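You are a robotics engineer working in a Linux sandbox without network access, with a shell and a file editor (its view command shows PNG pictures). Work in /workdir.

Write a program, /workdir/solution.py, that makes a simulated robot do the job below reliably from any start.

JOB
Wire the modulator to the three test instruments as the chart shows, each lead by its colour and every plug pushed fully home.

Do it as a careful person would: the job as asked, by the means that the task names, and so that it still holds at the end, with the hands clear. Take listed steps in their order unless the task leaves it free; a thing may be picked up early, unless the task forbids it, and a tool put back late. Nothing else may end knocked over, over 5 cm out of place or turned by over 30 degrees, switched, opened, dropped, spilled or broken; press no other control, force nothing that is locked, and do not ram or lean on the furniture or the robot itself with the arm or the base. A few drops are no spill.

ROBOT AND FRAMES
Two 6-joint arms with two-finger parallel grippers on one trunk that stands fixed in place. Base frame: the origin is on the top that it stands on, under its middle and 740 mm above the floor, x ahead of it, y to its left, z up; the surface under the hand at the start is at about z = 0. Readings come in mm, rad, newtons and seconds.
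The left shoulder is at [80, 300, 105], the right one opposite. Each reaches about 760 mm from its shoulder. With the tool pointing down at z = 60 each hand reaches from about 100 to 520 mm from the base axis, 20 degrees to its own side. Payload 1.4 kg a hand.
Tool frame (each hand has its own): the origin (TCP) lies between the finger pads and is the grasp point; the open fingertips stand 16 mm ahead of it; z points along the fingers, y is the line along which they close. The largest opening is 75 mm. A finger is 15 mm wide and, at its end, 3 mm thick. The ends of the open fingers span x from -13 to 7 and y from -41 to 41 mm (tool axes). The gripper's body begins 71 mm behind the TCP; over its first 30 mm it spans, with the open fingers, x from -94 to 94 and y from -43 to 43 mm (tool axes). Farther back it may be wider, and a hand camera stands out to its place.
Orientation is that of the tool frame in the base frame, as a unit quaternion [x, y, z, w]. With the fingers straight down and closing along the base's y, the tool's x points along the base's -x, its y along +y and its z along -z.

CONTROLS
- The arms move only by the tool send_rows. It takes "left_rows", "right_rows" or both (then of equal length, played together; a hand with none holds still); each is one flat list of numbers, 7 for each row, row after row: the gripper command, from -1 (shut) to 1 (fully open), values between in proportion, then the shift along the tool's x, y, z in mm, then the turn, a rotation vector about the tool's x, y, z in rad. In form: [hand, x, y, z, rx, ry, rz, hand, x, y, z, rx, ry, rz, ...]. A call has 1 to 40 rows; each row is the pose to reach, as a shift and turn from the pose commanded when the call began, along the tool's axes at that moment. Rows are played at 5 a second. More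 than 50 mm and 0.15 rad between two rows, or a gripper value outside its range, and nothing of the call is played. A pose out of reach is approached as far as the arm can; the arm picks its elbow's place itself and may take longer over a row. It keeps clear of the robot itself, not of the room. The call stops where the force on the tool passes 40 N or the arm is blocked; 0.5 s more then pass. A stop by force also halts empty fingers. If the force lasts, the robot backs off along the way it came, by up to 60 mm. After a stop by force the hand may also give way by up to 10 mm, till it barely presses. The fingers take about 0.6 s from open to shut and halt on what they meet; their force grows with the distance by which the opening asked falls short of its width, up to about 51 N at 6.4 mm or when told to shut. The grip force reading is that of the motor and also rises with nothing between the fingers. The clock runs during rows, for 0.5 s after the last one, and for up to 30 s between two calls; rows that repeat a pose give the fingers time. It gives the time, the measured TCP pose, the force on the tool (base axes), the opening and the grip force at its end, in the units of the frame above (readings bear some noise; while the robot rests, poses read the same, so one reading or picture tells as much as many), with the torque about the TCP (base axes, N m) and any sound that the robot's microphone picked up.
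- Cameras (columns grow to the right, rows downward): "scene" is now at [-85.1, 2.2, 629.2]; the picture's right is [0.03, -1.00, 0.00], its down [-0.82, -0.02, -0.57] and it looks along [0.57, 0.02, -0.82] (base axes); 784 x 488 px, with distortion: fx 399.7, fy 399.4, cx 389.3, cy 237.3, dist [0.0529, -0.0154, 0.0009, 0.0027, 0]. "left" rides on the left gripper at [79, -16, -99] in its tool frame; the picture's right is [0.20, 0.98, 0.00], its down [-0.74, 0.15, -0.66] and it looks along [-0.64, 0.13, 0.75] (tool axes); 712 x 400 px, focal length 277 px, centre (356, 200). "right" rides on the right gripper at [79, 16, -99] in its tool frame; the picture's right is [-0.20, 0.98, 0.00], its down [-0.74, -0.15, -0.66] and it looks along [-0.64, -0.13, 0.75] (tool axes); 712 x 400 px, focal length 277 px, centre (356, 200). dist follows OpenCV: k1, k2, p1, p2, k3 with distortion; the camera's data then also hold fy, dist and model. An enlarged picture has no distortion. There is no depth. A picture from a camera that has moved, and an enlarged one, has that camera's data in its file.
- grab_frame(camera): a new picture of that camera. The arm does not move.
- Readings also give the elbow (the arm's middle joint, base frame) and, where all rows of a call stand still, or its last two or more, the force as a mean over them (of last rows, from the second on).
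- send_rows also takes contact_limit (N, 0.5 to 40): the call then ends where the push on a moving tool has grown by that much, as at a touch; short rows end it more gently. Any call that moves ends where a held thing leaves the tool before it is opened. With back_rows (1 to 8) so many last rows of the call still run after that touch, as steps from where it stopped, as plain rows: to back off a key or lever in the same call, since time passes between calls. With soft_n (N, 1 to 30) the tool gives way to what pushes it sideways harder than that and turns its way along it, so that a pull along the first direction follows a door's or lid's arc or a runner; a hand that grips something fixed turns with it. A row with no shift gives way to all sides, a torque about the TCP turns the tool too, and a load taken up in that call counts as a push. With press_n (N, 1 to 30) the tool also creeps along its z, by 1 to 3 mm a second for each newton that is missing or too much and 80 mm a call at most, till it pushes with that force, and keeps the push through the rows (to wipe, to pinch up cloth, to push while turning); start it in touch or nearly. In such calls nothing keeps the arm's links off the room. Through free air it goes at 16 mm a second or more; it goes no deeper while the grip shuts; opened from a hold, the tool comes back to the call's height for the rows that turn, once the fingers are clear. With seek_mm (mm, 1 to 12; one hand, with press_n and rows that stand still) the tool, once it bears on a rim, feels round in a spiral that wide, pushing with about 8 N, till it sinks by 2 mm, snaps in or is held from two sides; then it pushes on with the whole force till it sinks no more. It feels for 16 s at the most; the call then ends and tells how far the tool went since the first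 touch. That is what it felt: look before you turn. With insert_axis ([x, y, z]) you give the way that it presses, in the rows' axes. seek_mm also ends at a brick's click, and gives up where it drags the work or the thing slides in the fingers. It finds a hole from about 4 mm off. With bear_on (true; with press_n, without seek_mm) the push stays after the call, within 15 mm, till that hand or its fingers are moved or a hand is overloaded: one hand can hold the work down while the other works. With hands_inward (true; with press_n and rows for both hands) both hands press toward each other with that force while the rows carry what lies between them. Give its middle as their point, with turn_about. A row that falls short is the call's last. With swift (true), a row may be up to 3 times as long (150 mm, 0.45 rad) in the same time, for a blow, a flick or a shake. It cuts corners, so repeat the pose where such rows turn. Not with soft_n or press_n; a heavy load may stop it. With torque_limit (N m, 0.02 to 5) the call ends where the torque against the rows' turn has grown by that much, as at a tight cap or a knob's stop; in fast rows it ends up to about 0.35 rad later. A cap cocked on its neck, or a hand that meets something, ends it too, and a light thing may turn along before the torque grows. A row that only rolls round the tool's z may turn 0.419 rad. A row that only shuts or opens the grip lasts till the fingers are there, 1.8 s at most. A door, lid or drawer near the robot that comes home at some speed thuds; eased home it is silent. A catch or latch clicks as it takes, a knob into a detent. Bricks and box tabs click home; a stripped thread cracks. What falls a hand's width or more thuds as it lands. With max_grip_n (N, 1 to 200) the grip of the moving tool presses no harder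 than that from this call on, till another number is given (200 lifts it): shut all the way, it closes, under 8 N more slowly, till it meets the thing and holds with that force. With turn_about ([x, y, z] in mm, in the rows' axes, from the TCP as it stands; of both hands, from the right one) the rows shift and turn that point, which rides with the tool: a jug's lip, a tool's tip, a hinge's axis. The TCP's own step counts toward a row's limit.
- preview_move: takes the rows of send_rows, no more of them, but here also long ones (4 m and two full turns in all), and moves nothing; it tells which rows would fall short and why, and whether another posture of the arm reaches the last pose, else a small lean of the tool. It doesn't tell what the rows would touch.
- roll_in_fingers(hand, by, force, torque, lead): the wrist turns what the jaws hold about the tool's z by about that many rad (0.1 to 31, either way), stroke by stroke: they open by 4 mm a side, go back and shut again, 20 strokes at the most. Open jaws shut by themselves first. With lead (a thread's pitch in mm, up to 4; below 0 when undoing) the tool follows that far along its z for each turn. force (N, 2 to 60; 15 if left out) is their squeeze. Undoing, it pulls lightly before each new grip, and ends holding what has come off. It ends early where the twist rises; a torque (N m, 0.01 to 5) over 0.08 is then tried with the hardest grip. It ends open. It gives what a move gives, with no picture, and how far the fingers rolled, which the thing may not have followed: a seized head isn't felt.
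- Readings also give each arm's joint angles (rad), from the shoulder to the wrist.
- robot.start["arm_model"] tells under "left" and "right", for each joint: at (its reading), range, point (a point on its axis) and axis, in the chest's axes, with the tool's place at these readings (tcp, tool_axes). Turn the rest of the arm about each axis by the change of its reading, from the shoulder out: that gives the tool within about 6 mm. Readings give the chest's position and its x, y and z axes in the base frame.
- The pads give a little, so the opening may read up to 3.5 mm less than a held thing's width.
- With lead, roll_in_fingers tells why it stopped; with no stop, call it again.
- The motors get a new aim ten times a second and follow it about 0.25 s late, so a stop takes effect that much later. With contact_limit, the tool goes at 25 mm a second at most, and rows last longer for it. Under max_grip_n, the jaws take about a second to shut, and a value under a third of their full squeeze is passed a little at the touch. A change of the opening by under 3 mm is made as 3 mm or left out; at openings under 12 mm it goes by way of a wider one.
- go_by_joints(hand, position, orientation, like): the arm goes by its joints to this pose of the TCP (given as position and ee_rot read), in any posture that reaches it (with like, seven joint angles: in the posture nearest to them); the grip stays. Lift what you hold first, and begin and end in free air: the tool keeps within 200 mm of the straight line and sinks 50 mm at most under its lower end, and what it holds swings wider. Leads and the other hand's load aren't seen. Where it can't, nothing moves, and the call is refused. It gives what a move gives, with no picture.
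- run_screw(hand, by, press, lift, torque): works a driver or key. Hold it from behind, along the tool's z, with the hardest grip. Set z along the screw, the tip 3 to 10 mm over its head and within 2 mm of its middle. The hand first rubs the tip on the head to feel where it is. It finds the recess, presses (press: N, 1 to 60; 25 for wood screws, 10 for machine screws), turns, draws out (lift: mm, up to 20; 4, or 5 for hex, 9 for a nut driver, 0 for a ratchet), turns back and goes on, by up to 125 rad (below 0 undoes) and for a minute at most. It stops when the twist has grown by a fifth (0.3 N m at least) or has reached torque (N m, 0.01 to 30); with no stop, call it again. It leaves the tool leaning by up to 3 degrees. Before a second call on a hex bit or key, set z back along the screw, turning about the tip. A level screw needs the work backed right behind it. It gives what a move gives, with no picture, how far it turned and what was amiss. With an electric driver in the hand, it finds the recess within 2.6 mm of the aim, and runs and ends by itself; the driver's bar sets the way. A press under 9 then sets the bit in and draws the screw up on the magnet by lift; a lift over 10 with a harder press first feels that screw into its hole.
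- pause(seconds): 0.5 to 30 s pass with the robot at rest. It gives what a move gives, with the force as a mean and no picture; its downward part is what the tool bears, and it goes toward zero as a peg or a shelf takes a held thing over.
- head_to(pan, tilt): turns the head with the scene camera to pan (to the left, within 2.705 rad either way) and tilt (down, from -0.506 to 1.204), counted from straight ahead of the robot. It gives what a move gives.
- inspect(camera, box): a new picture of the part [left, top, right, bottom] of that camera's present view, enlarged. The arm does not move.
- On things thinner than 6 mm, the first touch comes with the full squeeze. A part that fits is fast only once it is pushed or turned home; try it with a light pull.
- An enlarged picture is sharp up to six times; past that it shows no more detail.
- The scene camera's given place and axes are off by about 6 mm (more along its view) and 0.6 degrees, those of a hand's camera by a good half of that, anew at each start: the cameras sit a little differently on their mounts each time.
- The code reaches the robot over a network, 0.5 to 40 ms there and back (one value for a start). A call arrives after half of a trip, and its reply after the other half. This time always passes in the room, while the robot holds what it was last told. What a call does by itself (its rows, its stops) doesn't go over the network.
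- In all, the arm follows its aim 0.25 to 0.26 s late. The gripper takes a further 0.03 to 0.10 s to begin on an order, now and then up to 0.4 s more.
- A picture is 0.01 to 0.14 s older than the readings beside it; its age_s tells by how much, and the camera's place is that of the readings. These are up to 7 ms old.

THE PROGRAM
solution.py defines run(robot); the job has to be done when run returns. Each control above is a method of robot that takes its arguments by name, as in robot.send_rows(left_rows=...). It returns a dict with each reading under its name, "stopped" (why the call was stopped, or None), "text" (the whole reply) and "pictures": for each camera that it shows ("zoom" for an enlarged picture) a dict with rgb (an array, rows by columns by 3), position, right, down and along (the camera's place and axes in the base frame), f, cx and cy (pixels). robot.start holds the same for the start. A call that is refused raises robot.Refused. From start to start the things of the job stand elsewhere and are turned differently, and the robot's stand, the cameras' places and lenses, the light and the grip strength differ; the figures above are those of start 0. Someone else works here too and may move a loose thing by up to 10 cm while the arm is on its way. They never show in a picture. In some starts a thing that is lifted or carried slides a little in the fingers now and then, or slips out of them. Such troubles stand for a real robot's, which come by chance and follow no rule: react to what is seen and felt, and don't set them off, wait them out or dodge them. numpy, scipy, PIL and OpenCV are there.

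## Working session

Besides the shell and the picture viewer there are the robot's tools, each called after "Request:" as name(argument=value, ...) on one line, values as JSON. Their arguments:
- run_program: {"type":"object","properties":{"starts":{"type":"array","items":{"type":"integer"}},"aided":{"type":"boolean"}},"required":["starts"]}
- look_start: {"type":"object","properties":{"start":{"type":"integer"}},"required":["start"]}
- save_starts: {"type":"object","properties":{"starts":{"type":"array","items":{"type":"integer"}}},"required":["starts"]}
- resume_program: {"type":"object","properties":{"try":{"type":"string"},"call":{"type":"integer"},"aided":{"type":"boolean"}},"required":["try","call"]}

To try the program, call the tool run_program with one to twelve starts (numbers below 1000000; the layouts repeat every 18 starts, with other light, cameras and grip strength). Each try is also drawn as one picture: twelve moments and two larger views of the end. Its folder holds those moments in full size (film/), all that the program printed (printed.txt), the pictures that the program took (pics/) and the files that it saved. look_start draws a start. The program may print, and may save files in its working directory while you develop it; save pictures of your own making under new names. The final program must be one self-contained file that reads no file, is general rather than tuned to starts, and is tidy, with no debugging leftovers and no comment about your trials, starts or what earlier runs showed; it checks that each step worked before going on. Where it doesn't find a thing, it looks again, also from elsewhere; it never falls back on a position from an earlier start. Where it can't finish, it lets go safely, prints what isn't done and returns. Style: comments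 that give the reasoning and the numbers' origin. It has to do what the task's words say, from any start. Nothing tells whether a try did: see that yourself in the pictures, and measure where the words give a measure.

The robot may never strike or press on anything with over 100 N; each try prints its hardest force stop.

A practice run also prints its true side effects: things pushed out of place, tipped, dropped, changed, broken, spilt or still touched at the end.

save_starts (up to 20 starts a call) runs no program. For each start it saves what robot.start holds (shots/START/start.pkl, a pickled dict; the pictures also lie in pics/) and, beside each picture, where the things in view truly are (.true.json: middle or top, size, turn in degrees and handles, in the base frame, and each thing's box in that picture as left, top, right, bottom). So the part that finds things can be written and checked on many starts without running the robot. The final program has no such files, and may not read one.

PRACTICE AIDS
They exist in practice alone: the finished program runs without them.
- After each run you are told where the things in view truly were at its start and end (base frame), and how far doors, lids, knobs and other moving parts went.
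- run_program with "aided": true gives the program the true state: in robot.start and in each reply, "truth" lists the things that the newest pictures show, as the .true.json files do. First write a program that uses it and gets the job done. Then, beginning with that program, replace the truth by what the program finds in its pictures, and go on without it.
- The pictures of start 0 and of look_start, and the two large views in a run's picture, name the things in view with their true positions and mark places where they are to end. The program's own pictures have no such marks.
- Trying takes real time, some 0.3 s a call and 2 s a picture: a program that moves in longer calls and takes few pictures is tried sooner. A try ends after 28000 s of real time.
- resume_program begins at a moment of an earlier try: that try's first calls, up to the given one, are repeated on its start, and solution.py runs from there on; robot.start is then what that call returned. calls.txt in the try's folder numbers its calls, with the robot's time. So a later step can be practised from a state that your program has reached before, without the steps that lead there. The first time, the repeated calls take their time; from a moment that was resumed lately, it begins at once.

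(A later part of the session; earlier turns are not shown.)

```bash
cd /workdir && sed -n 262,390p src/f_job.py
```

```text
                 + np.maximum(0, abs(chord) - np.abs(chords)) / 100 + np.maximum(0, 28 - room) / 5)
        allowed = (np.abs(places - place) > 35) & (x + self.row[0, 3] > 150)
        if fixed:
            allowed &= np.abs(chords) < max(CORD_LENGTH - 50, abs(chord))
        # The cord may still turn the plug when it is let go; where it has done so before, more is allowed for.
        again = any(move.spot is not None and gap(move.spot @ MIDDLE, plug.pose @ MIDDLE)[0] < 25 for move in self.made)
        turns = np.array([0, -0.3, 0.3]) * (2 if again else 1)
        for i in np.flatnonzero(allowed)[np.argsort(costs[allowed])][:1500]:
            spot = self.lying(places[i], ways[i])
            hands = [hand for hand in self.hands if any(hand in self.serves[k] for k in sockets) and all(
                self.ease(hand, about_middle(spot, angles=(0, 0, turned)) @ GRASP) > 2 * MIN_SLACK for turned in turns)]
            if any(self.comes_down(hand, spot @ GRASP) for hand in hands):
                yield spot

    def holds(self, survey, plug, by_cord=False):
        """The hands and grasps that could take a plug or a piece of cord just to move it, the best first."""
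        def merit(hand, grasp):
            again = sum(move.hand is hand and np.allclose(move.grasp, grasp) for move in self.failed(plug, by_cord))
            crowding = survey.crowding(plug.colour, plug.pose, apply(grasp, (0, 0, FINGER_END))[0])
            G = plug.pose @ grasp
            return min(self.ease(hand, G), 0.3) + min(self.clearance(G), 12) / 40 - 0.2 * again - crowding

        holds = [(hand, grasp) for grasp in (CORD_GRASPS if by_cord else SHIFTING_GRASPS) for hand in self.hands
                 if self.ease(hand, plug.pose @ grasp) > MIN_SLACK / 2]
        return (hold for hold in sorted(holds, key=lambda hold: -round(merit(*hold), 1)) if self.comes_down(hold[0], plug.pose @ hold[1]))

    def transfer(self, survey, plug, spots, by_cord=False):
        """The move to the first of these spots that one of the holds allows, or None."""
        holds = list(self.holds(survey, plug, by_cord))
        for spot in islice(spots, 25 if holds else 0):
            for hand, grasp in holds:
                if self.ease(hand, spot @ grasp) > MIN_SLACK:
                    # The wrist must not take the long way round, which would wind the cord on the fingers.
                    route = hand.route(plug.pose @ grasp, spot @ grasp, 0)
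                    swing = np.ptp(np.unwrap([heading(T @ inv(grasp)) for T in route]))
                    if swing < 3.3 and self.comes_down(hand, spot @ grasp):
                        return Move(plug, hand, grasp, spot=spot, by_cord=by_cord)
        return None

    def border(self, colour):
        """The row's y beyond which the loops of leads that are yet to be plugged in to the left will lie."""
        left = [max(sockets) for other, sockets in self.wiring.items() if self.open_sockets(other) and max(sockets) < min(self.wiring[colour])]
        return SOCKET_Y[max(left)] - 60 if left else np.inf

    def remoteness(self, colour, places):
        """How far these places lie outside the part of the mat from which a plug is easily taken to its socket."""
        trunk, *arms = (self.flat(pose(p))[0] for p in [np.zeros(3)] + [hand.chain.points[0] for hand in self.hands])
        right = np.clip(SOCKET_Y[max(self.wiring[colour])] - 310, -430, -230)
        beyond = [places.real + 90, places.imag - 230, right - places.imag, 0.3 * (trunk.real + 210 - places.real)]
        return np.maximum(0, beyond + [160 - np.abs(places - trunk)] + [210 - np.abs(places - arm) for arm in arms]).sum(0)

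    def pinned(self, survey, end):
        """How much of this cord has to come out from under other leads before its plug is carried off, or 0."""
        colour, _, _, cord, unseen = end
        goal, length = complex(-110, SOCKET_Y[self.open_sockets(colour)].mean()), 0
        for other, along in survey.lying_over(colour, cord).items():
            # Carried back over that lead, the plug hooks it. That may pull it out, unless there is cord to spare.
            hooks = survey.at(survey.shares[other], on_mat(np.linspace(cord[0], goal, 300), BODY_HALF)).max() > 0.5
            place, fixed = cord[max(0, int(along[0] / STEP))], -45 + 1j * SOCKET_Y[[k for k in self.wiring[other] if k in self.plugged]]
            # A lead with a loose end would only be dragged along; it matters just where it lies on the plug itself.
            on_plug = unseen + along[0] < (20 if len(fixed) == 2 else -10)
            if on_plug or hooks and any(np.abs(goal - fixed) > np.abs(place - fixed) + unseen + along[0] - 40):
                length = max(length, along[-1], STEP)
        return length

    def handles(self, survey, end, pinned):
        """Where a lead can be taken to draw its plug out: index along the cord, the piece, and whether that is cord."""
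        colour, _, partner, cord, unseen = end
        if partner:
            yield len(cord) + 5, partner, False
        # From a socket the cord hangs in the air for some 130 mm.
        last = (CORD_LENGTH - unseen - 130) / STEP if len(self.open_sockets(colour)) == 1 else np.inf
        for i in range(int(pinned / STEP) + (7 if pinned else 2), int(min(len(cord) - 2, last)), 3):
            piece = Plug(colour, self.lying(cord[i], cord[i - 2] - cord[i + 2]), 1.0)
            if survey.crowding(colour, piece.pose, -BODY_LENGTH / 2) < 0.03:
                yield i, piece, True

    def pull(self, survey, end):
        """A move that draws a plug into the open, by its cord or by the lead's other plug; or None."""
        colour, _, partner, cord, unseen = end
        if len(cord) < 5 or self.draws_made(colour) >= 6:
            return None
        pinned, (other, fixed) = self.pinned(survey, end), self.other_end(colour, partner)
        start = cord[0] + (cord[0] - cord[2]) / (2 * STEP) * (unseen + 26)      # the plug's middle
        goals = grid(range(-290, -60, 20), range(-460, 361, 20)) @ (1, 1j)
        goals = goals[(goals.real + self.row[0, 3] > 180) & (survey.at(survey.open, on_mat(goals, BODY_HALF)) > 25)]
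        # Other leads' plugs stand out in this, and their cords count half.
        clutter, choices = blur(survey.others(colour), 7), []
        for i, piece, by_cord in self.handles(survey, end, pinned):
            place, way = self.flat(piece.pose @ MIDDLE)
            # Links of 50 mm stand for the cord's stiffness.
            chains = towed(np.r_[place, cord[:max(0, i - 5):10][::-1], start], goals)
            ends, links, travel = chains[:, -1], np.exp(1j * np.angle(chains[:, 1] - goals)), np.abs(goals - place)
            ways = links if by_cord else 0.3 - links      # a plug is turned a little towards the fronts
            # Some 200 mm of cord is lifted and laid down again. What is behind the fingers is pushed ahead or folded up.
            behind = by_cord * (CORD_LENGTH - unseen - STEP * i + 26)
            lifted = np.linspace(goals - links * min(behind, 100), chains[:, :5][:, -1], 60)
            costs = (self.remoteness(colour, ends) + 1.5 * np.maximum(0, ends.imag - self.border(colour))
                     + np.maximum(0, (pinned + 70 if pinned else 30) - np.abs(ends - start))
                     + 60 * survey.at(clutter, on_mat(ends, BODY_HALF)) + 80 * survey.at(clutter, on_mat(lifted, BODY_HALF)).max(0)
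                     + 3 * np.maximum(0, 30 - survey.at(survey.open, on_mat(lifted[0], BODY_HALF)))
                     + 0.15 * travel + 15 * np.abs(np.angle(ways / way)) + 0.3 * np.minimum(travel, behind)
                     + 20 * by_cord + 40 * len(self.failed(piece, by_cord)))
            if fixed:
                costs[np.abs(goals - self.flat(other @ pose((-45, 0, 0)))[0]) > CORD_LENGTH - unseen - STEP * i - 20] = np.inf
            order = [k for k in np.argsort(costs)[:25] if costs[k] < np.inf and abs(ends[k] - start) > 25]
            if order:
                choices.append((costs[order[0]], piece, [self.lying(goals[k], ways[k]) for k in order], by_cord))
        moves = (self.transfer(survey, *choice[1:]) for choice in sorted(choices, key=lambda choice: choice[0]))
        return next((move._replace(draws=True) for move in moves if move), None)

    def ranked_ends(self, survey):
        """The loose ends, each with how soon it is due.

        The leads lie side by side across the mat, and a finished one hangs over them in a loop that reaches 215 mm
        from the fronts. So those for the right are first towed out of the way, and the sockets are then filled from
        left to right: no plug has to be fetched from under a loop, or carried back over one.
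        """
        plugs, ends, ranks = self.loose_plugs(survey), [], []
        for colour in COLOURS:
            sockets = self.open_sockets(colour)
            pair = ([plug for plug in plugs if plug.colour == colour] + [None, None])[:2]
            for plug, partner in (pair, pair[::-1])[:len(sockets)]:
                ends.append(self.loose_end(survey, colour, plug, partner))
                ranks.append(-6.0 * (self.border(colour) < np.inf) - 3.0 * (len(sockets) == 1) + SOCKET_Y[sockets[0]] / 300)
                if plug and len(sockets) == 2:
                    # Plugs near the fronts go first, before a cord from a socket comes to lie on them,
                    # and so does the end that leaves less slack, which would bulge out over other leads.
                    ranks[-1] += self.flat(plug.pose)[0].real / 200 - max(0, self.slack(ends[-1])) / 150
```

```bash
cd /workdir && cat src/e_insert.py src/c_plug.py src/z_run.py src/x_dev.py src/x_devtools.py
```

```text
# ---------------------------------------------------------------- one plug into one socket

MAX_PUSH = 31.0     # N: the firmest plugs need 30, and one more step stays under the robot's stop at 40
FORCE_STEP = 4.0


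class Insertion:
    """One try. S is the socket's pose, held the plug's in the tool frame, and sight finds the tool's true pose."""

    def __init__(self, hand, S, held, pin, sight):
        self.hand, self.S, self.pin, self.sight = hand, S, pin, sight
        self.tip = held @ pose((pin, 0, 0))
        self.sag = inv(hand.tool()) @ hand.command

    def place(self):
        """The pin's tip in the socket's frame."""
        return (inv(self.S) @ self.hand.tool() @ self.tip)[:3, 3]

    def aim(self, depth, y=0.0, z=0.0):
        return self.S @ pose((depth, y, z)) @ inv(self.tip)

    def steer(self, depth, gain):
        self.hand.nudge(self.aim(depth), gain)
        self.sight(self.hand)
        return self.place()

    def enter(self):
        """Bring the pin to the hole and on until it bears, steering by the camera."""
        self.hand.go(self.aim(-30), self.aim(-16), step=20)
        self.sight(self.hand)
        for depth in (-9, -6, -5, -5, -5):
            now = self.steer(depth, 0.85)
            if depth > -7 and np.hypot(*now[1:]) < 0.8:
                break
        self.sag = inv(self.hand.tool()) @ self.hand.command
        # The arm is so soft that a command 5 mm beyond a touch presses with only 2 or 3 N.
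        behind, retreats = 0.0, 0
        for _ in range(22):
            # The joints slip in jerks. The hole's mouth centres a pin to 0.5 mm; one that bears farther out is on the rim.
            if now[0] < 2 and retreats < 5 and np.hypot(*now[1:]) > (0.9 if behind > 2 else 1.8):
                now, behind, retreats = self.steer(min(now[0], -3) - behind, 0.85), 0.0, retreats + 1
            elif behind > 4.5:
                break
            else:
                before, now = now, self.steer(now[0] + 4, 0.75)
                behind = max(0.0, behind + 3 - (now[0] - before[0]))

    def push(self, force=MAX_PUSH):
        """Push straight, harder step by step; returns whether the plug snapped home."""
        hand, along = self.hand, self.S[:3, 0]
        snaps, line = hand.snaps, self.place()
        before = line[0]
        for _ in range(14):
            now = self.place()
            # A pin beside the hole skids over the front; one that has gone on is held by the hole.
            skids = np.hypot(*(now - line)[1:]) > (4.5 if now[0] - line[0] < 4 else 9)
            if hand.snaps > snaps or skids or -hand.reading("contact_force") @ along > force:
                break
            try:
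                hand.nudge(self.aim(2 * now[0] - before, *line[1:]), 0.7, hand.wind_up(FORCE_STEP * along, self.S[:3, 3]))
            except Setback:
                break
            before = now[0]
        return hand.snaps > snaps

    def relax(self, depth):
        """Take the strain out of the arm, which would otherwise jump when the fingers open."""
        self.hand.follow([self.aim(depth) @ self.sag], step=12)

    def comes_away(self):
        """Try the plug with a light pull."""
        start = self.place()[0]
        for _ in range(3):
            self.hand.nudge(self.aim(start - 4), 0.7, self.hand.wind_up(-0.75 * FORCE_STEP * self.S[:3, 0], self.S[:3, 3]))
            if self.place()[0] < start - 6:
                return True
        return False

    def drive_home(self):
        """Whether the plug is home. If it is not, the pin is clear of the front again."""
        for _ in range(3):
            if self.push():
                break
            depth = np.clip(self.place()[0] - 4, 0, self.pin)   # the hand gives by about 4 mm under the push
            self.relax(depth)
            if self.comes_away():
                self.relax(-18)
                return False
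            # No snap, yet the socket holds it: it is pushed again, and what three full pushes don't move is home.
            self.relax(depth)
        self.relax(self.pin)
        return True


# ---------------------------------------------------------------- the plugs

# Plug frame: origin in the middle of the body's front face, x along the pin, z up. All four kinds have
# the same body, a box with faceted round edges, and differ in the pin (sizes measured from pictures).
BODY_LENGTH, BODY_HALF, BODY_ROUNDING = 28.0, 7.0, 3.0
PIN_LENGTH = {"yellow": 14.0, "white": 14.0, "red": 9.0, "black": 9.0}
MIDDLE = pose((-BODY_LENGTH / 2, 0, 0))


def body_vertices():
    facets = unit(np.array(list(product((0, 1), repeat=3))[1:], float))
    corner = np.array([BODY_LENGTH / 2, BODY_HALF, BODY_HALF]) + BODY_ROUNDING * (facets - 1)
    return apply(MIDDLE, np.concatenate([corner * signs for signs in product((1, -1), repeat=3)]))


BODY = body_vertices()


def plug_outline(C, count=120):
    """Evenly spread points on the body's silhouette at pose C in the camera."""
    Q = apply(C, BODY)
    xy = (1000 * Q[:, :2] / Q[:, 2:]).astype(np.float32)
    hull = cv2.convexHull(xy, returnPoints=False)[:, 0]
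    hull = np.r_[hull, hull[0]]
    marks = np.r_[0, np.cumsum(np.linalg.norm(np.diff(xy[hull], axis=0), axis=1))]
    s = (np.arange(count) + 0.5) / count * marks[-1]
    k = np.searchsorted(marks, s) - 1
    a, b = BODY[hull[k]], BODY[hull[k + 1]]
    P = a + (b - a) * ((s - marks[k]) / (marks[k + 1] - marks[k]))[:, None]
    return P, unit(b - a), unit(MIDDLE[:3, 3] - P)


def held_outline(C, mount):
    """The part of a held plug's silhouette that the finger on the camera's side does not hide."""
    outline = plug_outline(C)
    P = apply(mount @ C, outline[0])
    x, y, z = (P + np.arange(2.0, 50)[:, None, None] * unit(mount[:3, 3] - P)).transpose(2, 0, 1)
    into_finger = y * np.sign(mount[1, 3]) - BODY_HALF + 0.5
    hidden = (into_finger > 0) & (into_finger < finger_thickness(z)) & (x < FINGER_REAR + 1) & (z < FINGER_END + 1)
    return tuple(part[~hidden.any(0)] for part in outline)


def about_middle(P, shift=(0, 0, 0), angles=(0, 0, 0)):
    return P @ MIDDLE @ pose(shift, Rotation.from_euler("xyz", angles).as_matrix()) @ inv(MIDDLE)


def laid_flat(P):
    return flat_pose(*(P @ MIDDLE)[:3, 3], heading(P)) @ inv(MIDDLE)


def fit_plug(view, guesses, prior, sigma, reach, outline_at=plug_outline):
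    """Possible poses of the plug in the camera, best first, each with the share of its outline that lies on edges.

    The glossy sides mirror the mat, so the silhouette is told by its sharpness and not by its colour.
    """
    image = np.log(blur(view.rgb, 0.7) + 10)
    fits = [fit_outline(view, image, outline_at, C, prior, sigma, (7, 5, 3, 2, 2), 0.012, MIDDLE[:3, 3])
            for C in best_shifts(view, image, outline_at, guesses, reach)[:8]]
    return sorted(((C, good.mean()) for C, good, _ in fits), key=lambda fit: -fit[1])


def pixels_at(image, uv):
    return np.stack([map_coordinates(channel, uv.T[::-1] - 0.5, order=1, mode="nearest") for channel in image.transpose(2, 0, 1)], -1)


def standing_out(view, row, k):
    """How far the plug in socket k stands out, from an enlarged scene picture; None if there is no plug."""
    C, S = inv(view.T) @ row, pose((0, SOCKET_Y[k], SOCKET_Z))
    C = fit_row(view, [C], C, (0.005,) * 3 + (3,) * 3, S[:3, 3], 12)[0] @ S
    image = np.log(blur(view.rgb, 0.7) + 10)
    # The pin is round, so the body may be rolled.
    fits = [fit_outline(view, image, plug_outline, C @ pose((x, 0, 0), turn((roll, 0, 0))), C, (0.5, 0.02, 0.02, 5, 0.3, 0.2), (5, 3, 2, 2), 0.012)
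            for x, roll in grid((0, -3, -6), (-0.4, 0, 0.4, 0.8))]
    found, good, _ = max(fits, key=lambda fit: fit[1].sum())
    # From above, this part of the body hides some of the even grey plate below the socket.
    body, *beside = (np.median(pixels_at(image, view.pixels(apply(C, grid(range(-12, -8), y + np.arange(-4, 5), (0,))))), 0)
                     for y in (0, -17, 17))
    # A third of the outline finds edges even at an empty socket, and over 0.6 of it on a plug.
    there = good.mean() > 0.55 or all(np.abs(body - plate).max() > 0.2 for plate in beside)
    return -(inv(C) @ found)[0, 3] if there else None


def run(robot):
    job = Job(robot)
    try:
        job.work()
    except (Setback, robot.Refused) as trouble:
        print(f"Stopping: {trouble}")
        job.let_go()
    job.report()

def wrap(owner,name,after=None,before=None):
    get=(lambda:owner[name]) if isinstance(owner,dict) else (lambda:getattr(owner,name))
    f=get()
    def g(*a,**k):
        if before: before(*a,**k)
        r=f(*a,**k)
        if after: after(r,*a,**k)
        return r
    if isinstance(owner,dict): owner[name]=g
    else: setattr(owner,name,g)
import time
D={}
def keep(tag,view,**kw):
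    LOG.append(dict(tag=tag,png=cv2.imencode('.png',view.rgb.astype(np.uint8))[1],f=view.f,centre=view.centre,T=view.T,dist=view.dist,n=D['robot'].n,**kw))
def tell(h,tag=''):
    extra=[l[:90] for l in h.readings['text'].split('\n') if not l.startswith(('left_','right_','chest','head','t:','left joints','right joints','stops so'))]
    I=D.get('ins')
    print('    ',tag,show(inv(I.S)@h.tool()@I.tip) if I else show(h.tool()),'F',h.reading('contact_force'),'#',D['robot'].n,*extra)
def a_fit(r,view,guesses,prior,sigma,reach,outline_at=None):
    keep('held' if outline_at else 'find',view,C=r[0][0],fits=r,prior=prior,share=r[0][1],name=D.get('colour'),mount=D['hand'].mount)
    print('  ','held' if outline_at else 'find',show(inv(prior)@r[0][0]),round(r[0][1],2),'#',D['robot'].n)
wrap(globals(),'fit_plug',a_fit)
wrap(globals(),'fit_mount',lambda r,v,m,w:(print('mount',r[0][:3,3],round(r[1],2)),keep('mount',v,mount=m)))
wrap(globals(),'read_chart',lambda r,v,row:(print('chart',r,show(row)),keep('chart',v,row=row)))
def b_make(s,move):
    D.update(hand=move.hand,colour=move.plug.colour,ins=None)
    print('== move'+'CORD'*move.by_cord+'TOW'*(move.draws and not move.by_cord),move.plug.colour,round(move.plug.clarity,2),move.hand.name,show(move.plug.pose@MIDDLE),'->',move.socket if move.spot is None else show(move.spot@MIDDLE)+' grasp '+show(move.grasp),'#',D['robot'].n,'t',s.readings['t'])
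    if len(s.failures)>=D['cap']: raise Setback('dev cap')
wrap(Job,'make',before=b_make)
wrap(Job,'pick',lambda r,s,move:print('   picked',show(inv(move.plug.pose@MIDDLE)@r@MIDDLE),move.hand.reading('grip_width'),move.hand.reading('contact_force')))
wrap(Job,'measure_held',lambda r,s,hand:print('   measured',*((show(GRASP@r),True) if r is not None else ('NONE',))))
wrap(Insertion,'drive_home',lambda r,s:(tell(s.hand,f'INSERTED {r}'),D.update(ins=None)))
wrap(Insertion,'__init__',lambda r,s,*a:D.update(ins=s))
wrap(Job,'sight',lambda r,s,hand:tell(hand,'sight' if r else 'SIGHT FAILED'))
wrap(Job,'prepare',lambda r,s:print('serves',{k:''.join(h.name[0] for h in v) for k,v in s.serves.items()},[np.r_[np.degrees(h.offsets[:6]),h.offsets[6:]] for h in s.hands],'t',s.readings['t']))
wrap(Insertion,'push',lambda r,s,*a:tell(s.hand,f'pushed {r}'))
wrap(Insertion,'comes_away',lambda r,s:tell(s.hand,f'comes away {r}'))
wrap(Hand,'wind_up',before=lambda h,*a:tell(h,'push') if D.get('ins') else None)
wrap(Hand,'touch_down',lambda r,h,T:tell(h,'touched'))
wrap(Hand,'grip',before=lambda h,o,*a:tell(h,'open') if o>0 else None)
def a_survey(r,s,row,views,spheres):
    for v in views: keep('tile',v,row=row,spheres=spheres,group=D['robot'].n,plugged=dict(D['job'].plugged),q=[h.joints() for h in D['job'].hands])
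wrap(Survey,'__init__',a_survey)
wrap(Job,'loose_plugs',lambda r,s,sv:print('loose',*[f"{p.colour[0]}{(p.pose@MIDDLE)[:2,3].round()}/{np.degrees(heading(p.pose)):.0f}/{p.clarity:.2f}" for p in r],'#',D['robot'].n))
wrap(Job,'best_move',lambda r,s,sv:print('  cpu',round(time.process_time()-D['t0'],1),'#',D['robot'].n),lambda s,sv:D.update(t0=time.process_time()))
def a_seat(r,view,row,k):
    D.setdefault('seats',[]).append(f"{k}:{r if r is None else round(r,1)}")
    if r is None or abs(r)>.8 or len(D['job'].plugged)==8: keep('seat',view,row=row,k=k,stage=str(D['job'].readings['t']),out=r)
wrap(globals(),'standing_out',a_seat)
wrap(Job,'check_seats',lambda r,s:print('seats',*D.pop('seats',[])))
def run(robot):
    import sys;out=sys.stdout;sys.stdout=open('out.txt','w',1)
    robot=D['robot']=Proxy(robot);job=D['job']=Job(robot);D['cap']=8
    try:
        try: job.work()
        except (Setback,robot.Refused) as e: print('Stopping',e);job.let_go()
        job.report()
    except Exception:
        import traceback;open('crash.txt','w').write(traceback.format_exc());print('CRASH')
    finally: print('END plugged',job.plugged,'t',job.readings['t']);dump();sys.stdout=out;print(len(job.plugged),len(job.failures))


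import pickle
np.set_printoptions(suppress=True, precision=1, linewidth=200)
LOG = []
def things(r):
    t = r.get('truth', [])
    return t if isinstance(t, list) else t['things']
def keep(tag, view, **kw):
    LOG.append(dict(tag=tag, rgb=view.rgb.astype(np.uint8), f=view.f, centre=view.centre, T=view.T, dist=view.dist, **kw))
def dump():
    pickle.dump(LOG, open('log.pkl', 'wb'))
def show(T):
    return f"{T[:3,3]} {np.degrees(Rotation.from_matrix(T[:3,:3]).as_euler('xyz'))}"
class Proxy:
    def __init__(s, robot):
        s.r = robot; s.start = robot.start; s.Refused = robot.Refused; s.n = 0; s.f = open('replies.txt', 'w'); s.last = robot.start
    def __getattr__(s, name):
        def call(**kw):
            s.n += 1
            r = getattr(s.r, name)(**kw)
            short = {k: ((len(v) // 7, np.round(v[-7:], 2).tolist()) if k.endswith('_rows') and isinstance(v, list) else v) for k, v in kw.items()}
            side = 'right' if 'left_rows' in kw else 'left' if 'right_rows' in kw else 'xxxx'
            lines = [l for l in r['text'].split('\n') if not l.startswith(('chest', 'head', side, 'left joints', 'right joints')) and 'elbow:' not in l]
            s.f.write(f"#{s.n} {name} {short} :: {' | '.join(lines)}\n"); s.f.flush(); s.last = r
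            return r
        return call
```

```bash
cd /workdir && cat src/d_arm.py
```

```text
# ---------------------------------------------------------------- the arms

JOINTS = [0, 1, 3, 4, 5, 6]     # the readings list seven joints, of which the third never moves
JOINT_STIFFNESS = np.array([260, 220, 220, 15.6, 13.6, 10])     # N m/rad, from pressing on a fixed thing
FULL_OPENING = 75.0
TRAVEL_HEIGHT = 130.0           # of the TCP: the tallest case, the fingertips ahead of it and a margin


class Setback(Exception):
    """A step did not work; the hand withdraws and the job is planned afresh."""


class Chain:
    """An arm's kinematics, from the robot's own description."""

    def __init__(self, model, chest):
        self.at = np.array(model["at"])[JOINTS]
        self.low, self.high = np.array(model["range"])[JOINTS].T
        self.points = apply(chest, np.array(model["point"])[JOINTS])
        self.axes = unit(np.array(model["axis"])[JOINTS]) @ chest[:3, :3].T
        self.tool = chest @ pose(model["tcp"], Rotation.from_matrix(np.array(model["tool_axes"]).T).as_matrix())

    def forward(self, q):
        """The tool's pose, and each joint's place and axis."""
        R, t, points, axes = np.eye(3), np.zeros(3), [], []
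        for axis, point, angle in zip(self.axes, self.points, q - self.at):
            points.append(R @ point + t)
            axes.append(R @ axis)
            r = turn(axis * angle)
            R, t = R @ r, t + R @ (point - r @ point)
        return pose(t, R) @ self.tool, np.array(points), np.array(axes)

    def solve(self, T, q=None):
        """Joint angles for a pose, or None where it is out of reach."""
        q = self.at if q is None else q
        for _ in range(40):
            now, points, axes = self.forward(q)
            error = np.r_[(T[:3, 3] - now[:3, 3]) / 200, cv2.Rodrigues(T[:3, :3] @ now[:3, :3].T)[0].ravel()]
            if np.abs(error).max() < 1e-3:
                return q
            J = np.r_[np.cross(axes, now[:3, 3] - points).T / 200, axes.T]
            step = J.T @ np.linalg.solve(J @ J.T + 1e-3 * np.eye(6), error)
            q = np.clip(q + step / max(1, np.abs(step).max() / 0.3), self.low, self.high)
        return None

    def slack(self, q):
        """How far the joints are from their stops."""
        return -1.0 if q is None else min((q - self.low).min(), (self.high - q).min())

    def wound_up(self, q, force, point):
        """The angles to command so that the soft joints stay at q and press with this force at this point."""
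        _, points, axes = self.forward(q)
        return q + np.cross(axes, point - points) @ force / 1000 / JOINT_STIFFNESS


def hand_points(opening):
    """Points on the fingers (measured from pictures), the gripper's body (as given) and the wrist; tool frame."""
    plate = [(x, z) for z in np.arange(FINGER_END, -55, -8)
             for x in np.linspace(FINGER_REAR, np.interp(z, (-50, -31, 16), (-94, -53, -7)), 6)]
    fingers = [(x, side * (opening / 2 + finger_thickness(z)), z) for x, z in plate for side in (1, -1)]
    return np.r_[fingers, grid(np.linspace(-94, 94, 9), (-43, 0, 43), (-71, -101)), grid((-90, 5), (-50, 50), (-170, -280))]


class Hand:
    """One arm with its camera. Poses given to it and told by it are true ones, unless called read."""

    def __init__(self, robot, name, readings):
        self.robot, self.name, self.readings = robot, name, readings
        self.side = 1 if name == "left" else -1
        self.other = None
        start = robot.start
        chest = pose(start["chest position"], Rotation.from_matrix(np.array(start["chest axes"]).T).as_matrix())
        self.chain = Chain(start["arm_model"][name], chest)
        self.lens = View(start["pictures"][name])
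        self.mount = inv(self.read()) @ self.lens.T
        self.command = self.read()
        self.opening = FULL_OPENING
        self.limits = {}                    # for send_rows
        self.snaps = 0
        self.sightings = []
        self.offsets = np.zeros(9)          # six joints' zero errors and a shift of the whole arm
        self.rest = np.zeros(3), np.eye(4)  # where it was last sighted, and what the offsets left unexplained there

    # ------------------------------------------------------------ where it is

    def reading(self, key):
        return np.array(self.readings[f"{self.name}_{key}"], float)

    def read(self):
        return pose(self.reading("position"), Rotation.from_quat(self.reading("ee_rot")).as_matrix())

    def joints(self):
        return self.reading("joint angles")[JOINTS]

    def error(self, q):
        """The true tool pose in the frame of the read one, at these read angles."""
        read = self.chain.forward(q)[0]
        true = shifted(self.chain.forward(q + self.offsets[:6])[0], self.offsets[6:])
        place, rest = self.rest
        return inv(read) @ true @ between(np.eye(4), rest, np.exp(-np.sum((read[:3, 3] - place) ** 2) / 150 ** 2))

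    def tool(self):
        return self.read() @ self.error(self.joints())

    def as_read(self, T):
        """What the readings will say when the tool is truly at T."""
        q = self.chain.solve(T)
        return T @ inv(self.error(self.joints() if q is None else q - self.offsets[:6]))

    def sighted(self, true):
        """Learn from a true pose that the camera found: joint errors for everywhere, the rest for near here."""
        q, here = self.joints(), self.chain.forward(self.joints())[0][:3, 3]
        self.rest = here, np.eye(4)
        if all(np.linalg.norm(here - place) > 30 for place, _, _ in self.sightings[-1:]):
            now, (_, points, axes) = self.tool(), self.chain.forward(q + self.offsets[:6])
            # Least squares, with sightings good to 2 mm and 0.01 rad and errors of some 0.02 rad and 8 mm.
            A = np.block([[np.cross(axes, now[:3, 3] - points).T / 2, np.eye(3) / 2], [axes.T / 0.01, np.zeros((3, 3))]])
            miss = np.r_[(true[:3, 3] - now[:3, 3]) / 2, rotvec(true[:3, :3] @ now[:3, :3].T) / 0.01]
            self.sightings.append((here, A.T @ A, A.T @ (miss + A @ self.offsets)))
            _, normal, right = (sum(part) for part in zip(*self.sightings))
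            self.offsets = np.linalg.solve(normal + np.diag([0.02 ** -2] * 6 + [8 ** -2] * 3), right)
        self.rest = here, inv(self.tool()) @ true

    def spheres(self, camera):
        """Middles and radii of balls that cover the arm, with or without its camera."""
        T, points = self.tool(), hand_points(self.opening)[:162:3]
        base, shoulder, elbow, wrist = self.chain.forward(self.joints() + self.offsets[:6])[1][:4] + self.offsets[6:]
        line = [base * (1, 1, 0), shoulder, elbow, wrist, apply(T, (-40, 0, -100))]
        return ([(p, 52) for a, b in zip(line, line[1:]) for p in np.linspace(a, b, 6)]
                + [(p, 10 if z > -20 else 22) for p, z in zip(apply(T, points), points[:, 2])]
                + [(p, 36) for p in apply(T, np.linspace((0, 0, -110), self.mount[:3, 3] + (10, 0, -10), 4))] * camera)

    # ------------------------------------------------------------ moving

    def rows(self, poses):
        steps = [inv(self.command) @ T for T in poses]
        grip = 2 * self.opening / FULL_OPENING - 1
        return {f"{self.name}_rows": [float(v) for D in steps for v in (grip, *D[:3, 3], *rotvec(D[:3, :3]))]}

    def send(self, poses):
        """Play read poses as rows."""
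        for first in range(0, len(poses), 40):
            part = poses[first:first + 40]
            try:
                reply = self.robot.send_rows(**self.rows(part), **self.limits)
            except self.robot.Refused as refusal:
                raise Setback(f"move refused: {refusal}")
            self.readings.update(reply)
            self.snaps += "snap" in reply["text"]
            self.command = part[-1]
            # A row that falls short ends the call too, but is told in the text alone.
            if reply["stopped"] or "out of reach" in reply["text"]:
                # The robot then commands the measured pose, after a stop that of both hands.
                self.readings.update(self.robot.pause(seconds=0.5))
                for hand in (self, self.other) if reply["stopped"] else (self,):
                    hand.command = hand.read()
                raise Setback(reply["stopped"] or "out of reach")

    def follow(self, poses, step=30.0):
        """Go through read poses in straight lines, easing in and out."""
        poses = [self.command] + list(poses)
        lengths = [max(d / step, a / min(0.004 * step, 0.13), 1e-6) for d, a in map(gap, poses, poses[1:])]
        marks = np.r_[0, np.cumsum(lengths)]
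        count = int(np.ceil(marks[-1] + min(1.5, marks[-1] / 2)))
        speed = np.minimum(1, (0.5 + np.minimum(np.arange(count), np.arange(count)[::-1])) / 1.5)
        rows = []
        for s in np.cumsum(speed) / speed.sum() * marks[-1]:
            k = min(np.searchsorted(marks, s, "right"), len(lengths)) - 1
            rows.append(between(poses[k], poses[k + 1], (s - marks[k]) / lengths[k]))
        self.send(rows + [poses[-1]])

    def go(self, *poses, step=30.0):
        self.follow([self.as_read(T) for T in poses], step)

    def route(self, start, goal, height=TRAVEL_HEIGHT):
        """Up to this height, across, and down. Across goes by the joints, so that it stays in reach."""
        ends = []
        for T in (start, goal):
            raised = (shifted(T, (0, 0, up)) for up in np.linspace(max(0, height - T[2, 3]), 0, 5))
            ends.append(next((q for q in map(self.chain.solve, raised) if q is not None), self.joints()))
        across = [self.chain.forward(q)[0] for q in np.linspace(*ends, 13)]
        floors = np.linspace(min(across[0][2, 3], height), min(across[-1][2, 3], height), 13)
        return [shifted(T, (0, 0, max(0, floor - T[2, 3]))) for T, floor in zip(across, floors)] + [goal]

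    def travel(self, goal, height=TRAVEL_HEIGHT, step=40.0):
        goal = self.as_read(goal)
        self.follow(self.route(self.command, goal, height), step)
        # Sag explains 22 mm. A hooked cord holds the soft arm back by more than that with hardly any force.
        distance, angle = gap(self.read(), goal)
        if distance > 25 or angle > 0.12:
            raise Setback("the arm does not get to its place")

    def swing_to(self, goal):
        """Go by the joints to a pose high up. This does not build on the command reckoned so far, and so renews it."""
        self.follow([shifted(self.command, (0, 0, max(0, TRAVEL_HEIGHT - self.tool()[2, 3])))])
        goal = self.as_read(goal)
        like = np.insert(self.chain.solve(goal), 2, 0)
        self.readings.update(self.robot.go_by_joints(hand=self.name, position=goal[:3, 3].tolist(), like=like.tolist(),
                                                     orientation=Rotation.from_matrix(goal[:3, :3]).as_quat().tolist()))
        self.command = self.read() if self.readings["stopped"] else goal

    def reaches(self, *poses):
        """Whether the arm can travel to the first pose and go on to the others without meeting the robot."""
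        poses = [self.as_read(T) for T in poses]
        try:
            reply = self.robot.preview_move(**self.rows(self.route(self.command, poses[0]) + poses[1:]))
        except self.robot.Refused:
            return False
        return "short" not in reply["text"]

    def nudge(self, T, gain=1.0, extra=np.eye(4)):
        """Add what is missing to the command, so that sag and friction are made up for."""
        now = self.tool()
        self.follow([self.command @ inv(now) @ between(now, T, gain) @ extra], step=15)

    def touch_down(self, T):
        """Lower the fingers over T until they rest on the mat: the soft arm then no longer follows."""
        behind, force = 0.0, self.reading("contact_force")[2]
        for _ in range(8):
            z = self.tool()[2, 3]
            self.nudge(pose((*T[:2, 3], z - 3), T[:3, :3]))
            behind = max(0.0, behind + 2.5 - (z - self.tool()[2, 3]))
            push = self.reading("contact_force")[2] - force
            if behind > 3.5 or push > 12:
                # Shutting fingers add up to 20 N, so the push is eased first; it grows by about 4 N a millimetre.
                self.follow([shifted(self.command, (0, 0, max(0, push - 10) / 4))])
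                return

    def wind_up(self, force, point):
        """The change of command that presses with this much more force at a point."""
        q = self.joints()
        return inv(self.chain.forward(q)[0]) @ self.chain.forward(self.chain.wound_up(q, force, point))[0]

    def grip(self, opening):
        self.opening = opening
        try:
            self.send([self.command] * 4)
        except Setback:
            # A stop halts the fingers too, and takes the strain off them.
            self.send([self.command] * 4)

    def look(self, at=None, radius=30.0):
        """A picture; with at, one enlarged to this radius round that point."""
        camera = self.tool() @ self.mount
        if at is None:
            picture = self.robot.grab_frame(camera=self.name)["pictures"][self.name]
        else:
            Q = apply(inv(camera), at)
            half = radius * self.lens.f[0] / max(Q[2], 30)
            box = self.lens.box_round(self.lens.pixels(Q) + [[-half], [half]])
            picture = self.robot.inspect(camera=self.name, box=box)["pictures"]["zoom"]
        view = View(picture)
        view.T = camera
        return view
```

```bash
cd /workdir && cat src/e_survey.py; cat t_top.py t_o.py t_lib.py ed.py mv.sh brief.sh t_seat.py
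```

```text
# ---------------------------------------------------------------- colours and the chart

COLOURS = tuple(PIN_LENGTH)


def ramp(value, low, high):
    return np.clip((value - low) / (high - low), 0, 1)


def colour_shares(difference):
    """How much each pixel is of each lead's colour, from its log RGB less that of the green mat.

    Against the mat, (green, red less green, blue less green) measures about (0.5, 0.35, -1) on yellow,
    (0.55, 0.2, 0.1) on white, (-0.6, 1.1, 0) on red and (-0.6, 0.2, 0.1) on black. Shade changes the first alone;
    glare takes up to half off the others, and an overexposed yellow keeps only 0.15 of its lack of blue.
    """
    red, green, blue = np.moveaxis(difference, -1, 0)
    reddish = ramp(red - green, 0.42, 0.62)
    yellow = np.maximum(ramp(green - blue, 0.17, 0.4), ramp(green - blue, 0.04, 0.13) * ramp(red, 0.15, 0.3)) * (1 - reddish)
    neutral = ramp(red + blue - 2 * green, 0.05, 0.15) * (1 - yellow - reddish)
    # A black plug's flanks mirror the mat, but are darker than any shadow on it.
    black = np.maximum(neutral * ramp(-green, 0.03, 0.25), ramp(-difference.max(-1), 0.5, 0.8))
    return {"yellow": yellow, "white": neutral * ramp(green, 0.05, 0.25), "red": reddish, "black": black}


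def against_mat(view):
    """A close picture's log RGB less the mat's, which makes up the greenest third of it."""
    image = np.log(blur(view.rgb, 1.5) + 10)
    pixels = image[::6, ::6].reshape(-1, 3)
    greenness = pixels[:, 1] - pixels[:, [0, 2]].max(1)
    return image - np.median(pixels[greenness >= np.quantile(greenness, 0.67)], 0)


def has_colour(view, C, colour):
    """Whether a plug at pose C in a hand's camera is of this colour; it may lie in the hand's shadow."""
    inside = pixels_at(against_mat(view), view.pixels(apply(C, grid(range(-26, -1, 4), (-4, 0, 4), (-4, 0, 4)))))
    return max(colour_shares(inside + shade)[colour].mean() for shade in (0, 0.4)) > 0.35


def chart_plane(y, z):
    """Points of the row frame on the card that leans behind the instruments; a rough plane will do."""
    return np.stack([200 + 0.4 * (z - 133), y, z], -1)


def read_chart(view, row):
    """Each colour's two sockets, or None. The chart draws the ten sockets as grey discs, in their true order."""
    y, z = np.meshgrid(np.arange(300, -300, -0.5), np.arange(260, 60, -0.5))
    image = np.log(blur(view.sample(view.rgb, apply(row, chart_plane(y, z))), 1.0) + 10)
    grey = image.mean(2)
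    # A disc is 13 mm wide and evenly grey, with lighter paper all round but for a line below it.
    core = cv2.getStructuringElement(cv2.MORPH_ELLIPSE, (15, 15))
    lightest, darkest = cv2.dilate(grey, core), cv2.erode(grey, core)
    around = np.min([np.roll(grey, (round(19 * np.sin(a)), round(19 * np.cos(a))), (0, 1))
                     for a in np.radians(range(-30, 211, 20))], 0)
    score = blur(around - 2 * lightest + darkest, 1.5)
    v, u = np.nonzero((score == cv2.dilate(score, np.ones((21, 21)))) & (score > 0.04))
    lines = [np.abs(v - v0 - slope * (u - u0)) < 6 for u0, v0 in zip(u, v) for slope in np.arange(-0.1, 0.1, 0.005)]
    on_line = max(lines, key=np.sum, default=[])
    if np.sum(on_line) != len(SOCKET_Y):
        return None
    wiring = {colour: () for colour in COLOURS}
    for k, (u0, v0) in enumerate(sorted(zip(u[on_line], v[on_line]))):
        across = image[v0 + 18:v0 + 26, u0 - 18:u0 + 19].mean(0)
        across = across - (across[0] + across[-1]) / 2
        red, green, blue = across[16:21].mean(0)
        # The white line is hardly lighter than the paper, but it has a dark border as all lines do.
        if np.ptp(across[:, 1]) > 0.15:
            wiring["yellow" if green - blue > 0.4 else "red" if red - green > 0.4 else "black" if green < -0.6 else "white"] += (k,)
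    return wiring if all(len(sockets) == 2 for sockets in wiring.values()) else None


# ---------------------------------------------------------------- the mat from above

AREA = np.array([(-420, -515), (-8, 430)])    # row frame: from the arms' bases to the fronts, and past both ends
# Places in a plug's frame by which it is known.
IN_BODY = grid(np.arange(-25, -2, 4.4), (0,), (-3, 3))
ON_RELIEF = grid((-32, -35, -38), (0,), (0,))
ON_CORD = grid((-42, -46, -50), (0,), (-2,))
ON_PIN = grid((5, 7, 9), (0,), (0,))
AHEAD = np.r_[grid((16, 20, 24), (-3, 3), (0,)), grid((3, 6), (-7, 7), (0,))]
FLANK = np.r_[grid(np.arange(-26, 0, 5), (10,), (0,)), grid((-38, -42), (8,), (0,))]
CORD_LENGTH = 400.0     # between the plugs' sleeves
STEP = 5.0


def on_mat(places, z):
    """Points from places written as x + iy."""
    return np.stack([places.real, places.imag, np.full(places.shape, z)], -1)


def towed(chain, goals):
    """Where the joints of a chain on the mat end up when its first one is drawn straight to each of the goals."""
    chains = np.tile(chain, (len(goals), 1))
    for head in np.linspace(chain[0], goals, 16)[1:]:
        chains[:, 0] = head
        for k, length in enumerate(np.abs(np.diff(chain))):
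            link = chains[:, k + 1] - chains[:, k]
            chains[:, k + 1] = chains[:, k] + link * np.minimum(1, length / (np.abs(link) + 1e-9))
    return chains


class Survey:
    """The mat at the plugs' height, 1 mm to a pixel, from pictures that were all taken from one place."""

    def __init__(self, row, views, spheres):
        """spheres: middles and radii that cover the robot, which hides what lies behind it."""
        self.row, self.eye = row, apply(inv(row), views[0].T[:3, 3])
        x, y = np.meshgrid(*map(np.arange, *AREA), indexing="ij")
        P = apply(row, np.stack([x, y, np.full(x.shape, BODY_HALF)], -1))
        rgb, self.seen = np.zeros(P.shape, np.float32), np.zeros(x.shape, bool)
        for view in views:
            inside = view.inside(view.project(P), 2)
            rgb[inside] = view.sample(view.rgb, P)[inside]
            self.seen |= inside
        for x0, x1, y0, y1, _ in BESIDE:
            self.seen &= ~((x > x0) & (x < x1) & (y > y0) & (y < y1))
        rays = unit(P - views[0].T[:3, 3])
        for middle, radius in spheres:
            towards = middle - views[0].T[:3, 3]
            self.seen &= rays @ towards < np.sqrt(max(towards @ towards - radius ** 2, 0))
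        image = np.log(blur(rgb, 0.8) + 10)
        image[~self.seen] = np.median(image[self.seen], 0) if self.seen.any() else 0
        # Light and shade vary over the mat, so each place is compared with the green round it.
        rough = image - cv2.resize(median_filter(image[8::16, 8::16], (11, 11, 1)), image.shape[1::-1])
        green = self.seen & (np.ptp(rough, axis=2) < 0.09)
        weight = cv2.erode(green.astype(np.float32), np.ones((7, 7))) * np.exp(3 * np.minimum(rough[..., 1], 0))
        mat = (blur(image * weight[..., None], 14) + 1e-3 * (image - rough)) / (blur(weight, 14)[..., None] + 1e-3)
        self.shares = {colour: share * self.seen for colour, share in colour_shares(image - mat).items()}
        # The rim of red on green looks black, and so do the steel plates under the arms.
        plates = (np.abs(P[..., 0] - 60) < 50) & (np.abs(np.abs(P[..., 1]) - 300) < 115)
        self.shares["black"] *= ~plates * (1 - ramp(cv2.dilate(self.shares["red"], np.ones((5, 5))), 0, 0.5))
        self.grey = cv2.dilate(self.shares["white"] + self.shares["black"], np.ones((3, 3)))
        # How far each place is from what is hidden, and from that or any lead.
        self.open, self.room = (cv2.distanceTransform(free.astype(np.uint8), cv2.DIST_L2, 3)
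                                for free in (self.seen, self.seen & (sum(self.shares.values()) < 0.5)))

    def apparent(self, Q):
        """Where points of the row frame appear from the camera."""
        return self.eye[:2] + (Q[..., :2] - self.eye[:2]) * (self.eye[2] - BODY_HALF) / (self.eye[2] - Q[..., 2:])

    def at(self, image, Q):
        return map_coordinates(image, np.moveaxis(self.apparent(Q) - AREA[0], -1, 0), order=1, output=float)

    def under(self, image, P, points):
        return self.at(image, apply(inv(self.row) @ P, points))

    def likeness(self, share, middles, yaw):
        """How well a plug with this heading fits at each of these middles: about 1 for a clear one."""
        def mean(points, image=share):
            return self.at(image, middles[:, None] + apply(flat_pose(0, 0, 0, yaw) @ inv(MIDDLE), points)).mean(1)

        # Seen aslant, the body also covers some mat on either side of it.
        slant = (middles[0] - self.eye)[:2] @ (-np.sin(yaw), np.cos(yaw)) / self.eye[2]
        flank = FLANK + (0, 5 * abs(slant), 0)
        body = np.min([mean(IN_BODY + (0, y, 0)) for y in (-4.5, 0, 4.5)], 0)
        cord = np.max([mean(ON_CORD + (0, y, 0)) for y in (-4, -2, 0, 2, 4)], 0)
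        return (body - 0.7 * np.maximum(mean(flank), mean(flank * (1, -1, 1))) - 0.4 * mean(AHEAD)
                + 0.3 * (mean(ON_RELIEF) - 1) + 0.2 * (cord - 1) + 0.2 * (mean(ON_PIN, self.grey) - 1))

    def plugs(self, colour):
        """How clear each of this colour's plugs is and its pose, the clearest first."""
        share = self.shares[colour]
        thick = blur(share, 4)      # a cord reaches 0.5 in this, a body over 0.8; larger things stay full in a wider blur
        peaks = np.argwhere((thick == cv2.dilate(thick, np.ones((11, 11)))) & (thick > 0.55) & (blur(share, 9) < 0.95))
        found = []
        if colour == "black":       # a part of an arm may stand out of its cover
            share = np.maximum(share, ~self.seen)
        for peak in peaks:
            middles = grid(*(v + np.arange(-6, 7, 2) for v in peak + AREA[0]), (BODY_HALF,))
            yaws = np.radians(np.arange(0, 360, 7.5))
            scores = np.array([self.likeness(share, middles, yaw) for yaw in yaws])
            # Poses that fit nearly as well as the best are averaged.
            weights = np.maximum(scores - scores.max() + 0.1, 0)
            middle = np.average(middles, 0, weights.sum(0))
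            yaw = np.angle(weights.sum(1) @ np.exp(1j * yaws))
            found.append((scores.max(), self.row @ flat_pose(*middle, yaw) @ inv(MIDDLE)))
        plugs = []
        for score, P in sorted(found, key=lambda f: -f[0]):
            if score > 0.2 and all(gap(P @ MIDDLE, Q @ MIDDLE)[0] > 14 for _, Q in plugs):
                plugs.append((score, P))
        return plugs

    def others(self, colour):
        return sum(share for other, share in self.shares.items() if other != colour)

    def crowding(self, colour, P, x):
        """The share that other leads take up of the place for fingers at x along this plug."""
        return self.under(self.others(colour), P, grid(x + np.arange(-12, 13, 2), range(-16, 17, 2), (0,))).mean()

    def trace(self, colour, P):
        """Follow the cord from a plug at P, under other cords too: places (row frame, x + iy) STEP apart."""
        own = blur(self.shares[colour], 1.2)
        either = np.maximum(own, 0.4 * blur(sum(self.shares.values()), 1.2))
        start, behind = self.apparent(apply(inv(self.row) @ P, [(-40, 0, 0), (-41, 0, 0)])) @ (1, 1j)
        places, way, blind = [start], behind - start, 0
        bends = np.radians(np.arange(-40, 41, 4))
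        while len(places) < CORD_LENGTH / STEP and blind < 14:
            ways = way / abs(way) * np.exp(1j * bends)
            ahead = self.at(either, on_mat(places[-1] + ways[:, None] * np.arange(3, 16, 1.5), BODY_HALF))
            way = ways[np.argmax(ahead.mean(1) - 0.15 * bends ** 2)]
            places.append(places[-1] + STEP * way)
            blind = blind + 1 if self.at(own, on_mat(np.array(places[-1:]), BODY_HALF)) < 0.3 else 0
        return np.array(places[:len(places) - blind])

    def lying_over(self, colour, cord):
        """Where other leads lie over a traced cord or its plug: for each, the distances from the plug's sleeve."""
        if len(cord) < 5:
            return {}
        along = STEP * np.arange(-6, len(cord))
        cord = np.r_[cord[0] + (cord[0] - cord[1]) * np.arange(6, 0, -1), cord]
        offsets = np.arange(-2, 3)[:, None] + (-1.5j, 0, 1.5j)
        points = on_mat(cord[:, None, None] + np.gradient(cord)[:, None, None] / STEP * offsets, BODY_HALF)
        hidden = self.at(self.shares[colour], points).max(2) < 0.4
        over = {other: along[(hidden & (self.at(share, points[:, :, 1]) > 0.6)).any(1)] for other, share in self.shares.items()}
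        return {other: at for other, at in over.items() if len(at)}
import sys
args=sys.argv[1:];sys.argv=sys.argv[:1]
exec(open('t_lib.py').read())
ims=[]
for a in args:
    run,ns=a.split(':');L=[l for l in log(run) if l['tag']=='tile']
    for n in (ns.split(',') if ns else sorted({l['group'] for l in L})):
        g=min({l['group'] for l in L},key=lambda g:abs(g-int(n)));T=[l for l in L if l['group']==g]
        X,Y=np.meshgrid(np.arange(10,-350,-1.),np.arange(420,-440,-1.),indexing='ij');P=apply(T[0]['row'],np.stack([X,Y,0*X+7],-1))
        rgb=np.zeros(P.shape,np.float32)
        for l in T:
            v=V(l);m=v.inside(v.project(P),2);rgb[m]=v.sample(v.rgb,P)[m]
        im=rgb.astype(np.uint8);cv2.putText(im,f'{run} {g}',(5,350),0,.8,(255,255,0),2);ims.append(im)
mont('pics/m.png',ims,3,.55)
import sys
args=sys.argv[1:];sys.argv=sys.argv[:1]
exec(open('t_plan.py').read())
for a in args:
    run,ns=a.split(':')
    for n in ns.split(','):
        job,sv=job_at(run,int(n));print(run,n,job.plugged)
        for m,o in sorted(job.options(sv),key=lambda o:-o[0])[:5]:
            p=o.end.plug
            print(f'  {m:.2f}',o.end.colour,p and ((p.pose@MIDDLE)[:2,3].round(),round(np.degrees(heading(p.pose))),[float(round(job.ease(h,p.pose@GRASP),2)) for h in job.hands]),o.move and (o.move.hand.name,o.move.socket),'draws'*o.draws)
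exec(''.join(open(f).read() for f in sorted(__import__('glob').glob('src/[a-g]_*.py')))+open('src/x_devtools.py').read())
from mont import mont
def V(l):
    rgb=cv2.imdecode(l['png'],1) if 'png' in l else l['rgb']
    return View(dict(rgb=rgb,f=l['f'][0],fy=l['f'][1],cx=l['centre'][0],cy=l['centre'][1],position=l['T'][:3,3],right=l['T'][:3,0],down=l['T'][:3,1],along=l['T'][:3,2],dist=l['dist']))
def log(run): return pickle.load(open(f'runs/{run}/log.pkl','rb'))
def draw(v,C,outline=None,gamma=.75):
    im=(255*(v.rgb/255)**gamma).astype(np.uint8);P=(outline or plug_outline(C))[0]
    for u in v.pixels(apply(C,P))-.5: cv2.circle(im,tuple((u.clip(-999,2000)*16).astype(int)),12,(0,255,255),-1,cv2.LINE_AA,4)
    return im
def pic(l):
    v=V(l)
    if l['tag']=='find': return draw(v,l['C'])[::-1,::-1]
    if l['tag']=='held': return draw(v,l['C'],held_outline(l['C'],l['mount']))[::-1,::-1]
    return v.rgb.astype(np.uint8)
def sub(f,a,b):
    s=open(f).read(); assert s.count(a)==1,(f,a,s.count(a)); open(f,'w').write(s.replace(a,b))
def cut(f,a,b,new):
    s=open(f).read(); assert s.count(a)==1,(f,a,s.count(a)); i=s.index(a); j=s.index(b,i+1); open(f,'w').write(s[:i]+new+s[j:])
J='src/f_job.py'
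#!/bin/bash
# one line per run: the moves
for r in "$@"; do echo -n "$r: "; grep "^== move\|^The .*: \|^Parking\|^Stopping\|INSERTED False\|SIGHT FAILED\|^While" runs/$r/out.txt | python3 -c "
import sys,re
o=[]
for l in sys.stdin:
    if l.startswith('=='):
        v=[float(x) for x in re.findall(r'-?\d+\.?\d*',l)];w=l.split()
        s=w[1][4:5]+w[2][0]+w[4][0].upper()+f'({v[1]:.0f},{v[2]:.0f},{v[6]:.0f})'
        s+=str(int(v[7])) if re.search(r'-> \d #',l) else f'>({v[7]:.0f},{v[8]:.0f},{v[12]:.0f})'
        o.append(s+'#'+re.search(r'# (\d+)',l)[1])
    else: o.append('!'+' '.join(l.split())[:60 if l[0]!=' ' else 14]+'!')
print(*o)"; done
#!/bin/bash
# short log of a run: moves, failures, odd measures
for r in "$@"; do echo "##### $r"; grep -v "^     \(sight\|push \|open\|INSERTED True\|pushed True\)\|^mount\|^seats\|^chart\|^serves\|lead is in\|^END\|^  cpu [0-2]\.\|   held" runs/$r/out.txt | python3 -c "
import sys,re
last=''
for l in sys.stdin:
    l=re.sub(r' +',' ',l.strip()).replace('[ ','[').replace('. ',' ').replace('.]',']').replace(' ]',']')
    if l.startswith('find'):
        if float(l.split(']')[2].split()[0])>.6: continue
    if l.startswith('measured') and l.endswith('True'):
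        v=[abs(float(x)) for x in re.findall(r'-?\d+\.?\d*',l)]
        if max(v[:3])<4.5 and max(v[3:])<5: continue
    if l.startswith('picked'):
        v=[abs(float(x)) for x in re.findall(r'-?\d+\.?\d*',l)]
        if max(v[:3])<12 and 12.4<v[6]<13.3 and max(v[7:])<8: continue
    if l.startswith('loose'):
        it=l.split('#')[0];items=re.findall(r'\w\[.*?\]/\S+',it)
        def key(i): 
            v=[float(x) for x in re.findall(r'-?\d+\.?\d*',i)];return i[0],v
        old=[key(i) for i in last] if last else []
        new=[i for i in items if not any(o[0]==i[0] and max(abs(a-b) for a,b in zip(o[1][:3],key(i)[1][:3]))<6 for o in old)]
        last=items
        if not new: continue
        l=f'loose({len(items)}) '+' '.join(new)+' #'+l.split('#')[1]
    l=re.sub(r'\[0 0 (-?[\d.]+)\]',r'\1°',l);l=l.replace(' 7]',']').replace('== move','==')
    print(l[:170])
"; done
import sys
runs=sys.argv[1:];sys.argv=sys.argv[:1]
exec(open('t_lib.py').read())
for run in runs:
  L=[l for l in log(run) if l['tag']=='seat']
  for st in sorted({l['stage'] for l in L}):
    print(run,st,end=': ')
    for l in L:
      if l['stage']==st:
        o=standing_out(V(l),l['row'],l['k']);print(f"{l['k']}:{o and round(o,1)}",end=' ')
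        if l['k'] in (7,8): print("(empty",standing_out(V(l),l['row'],{7:6,8:9}[l['k']]),end=') ')
    print()
```

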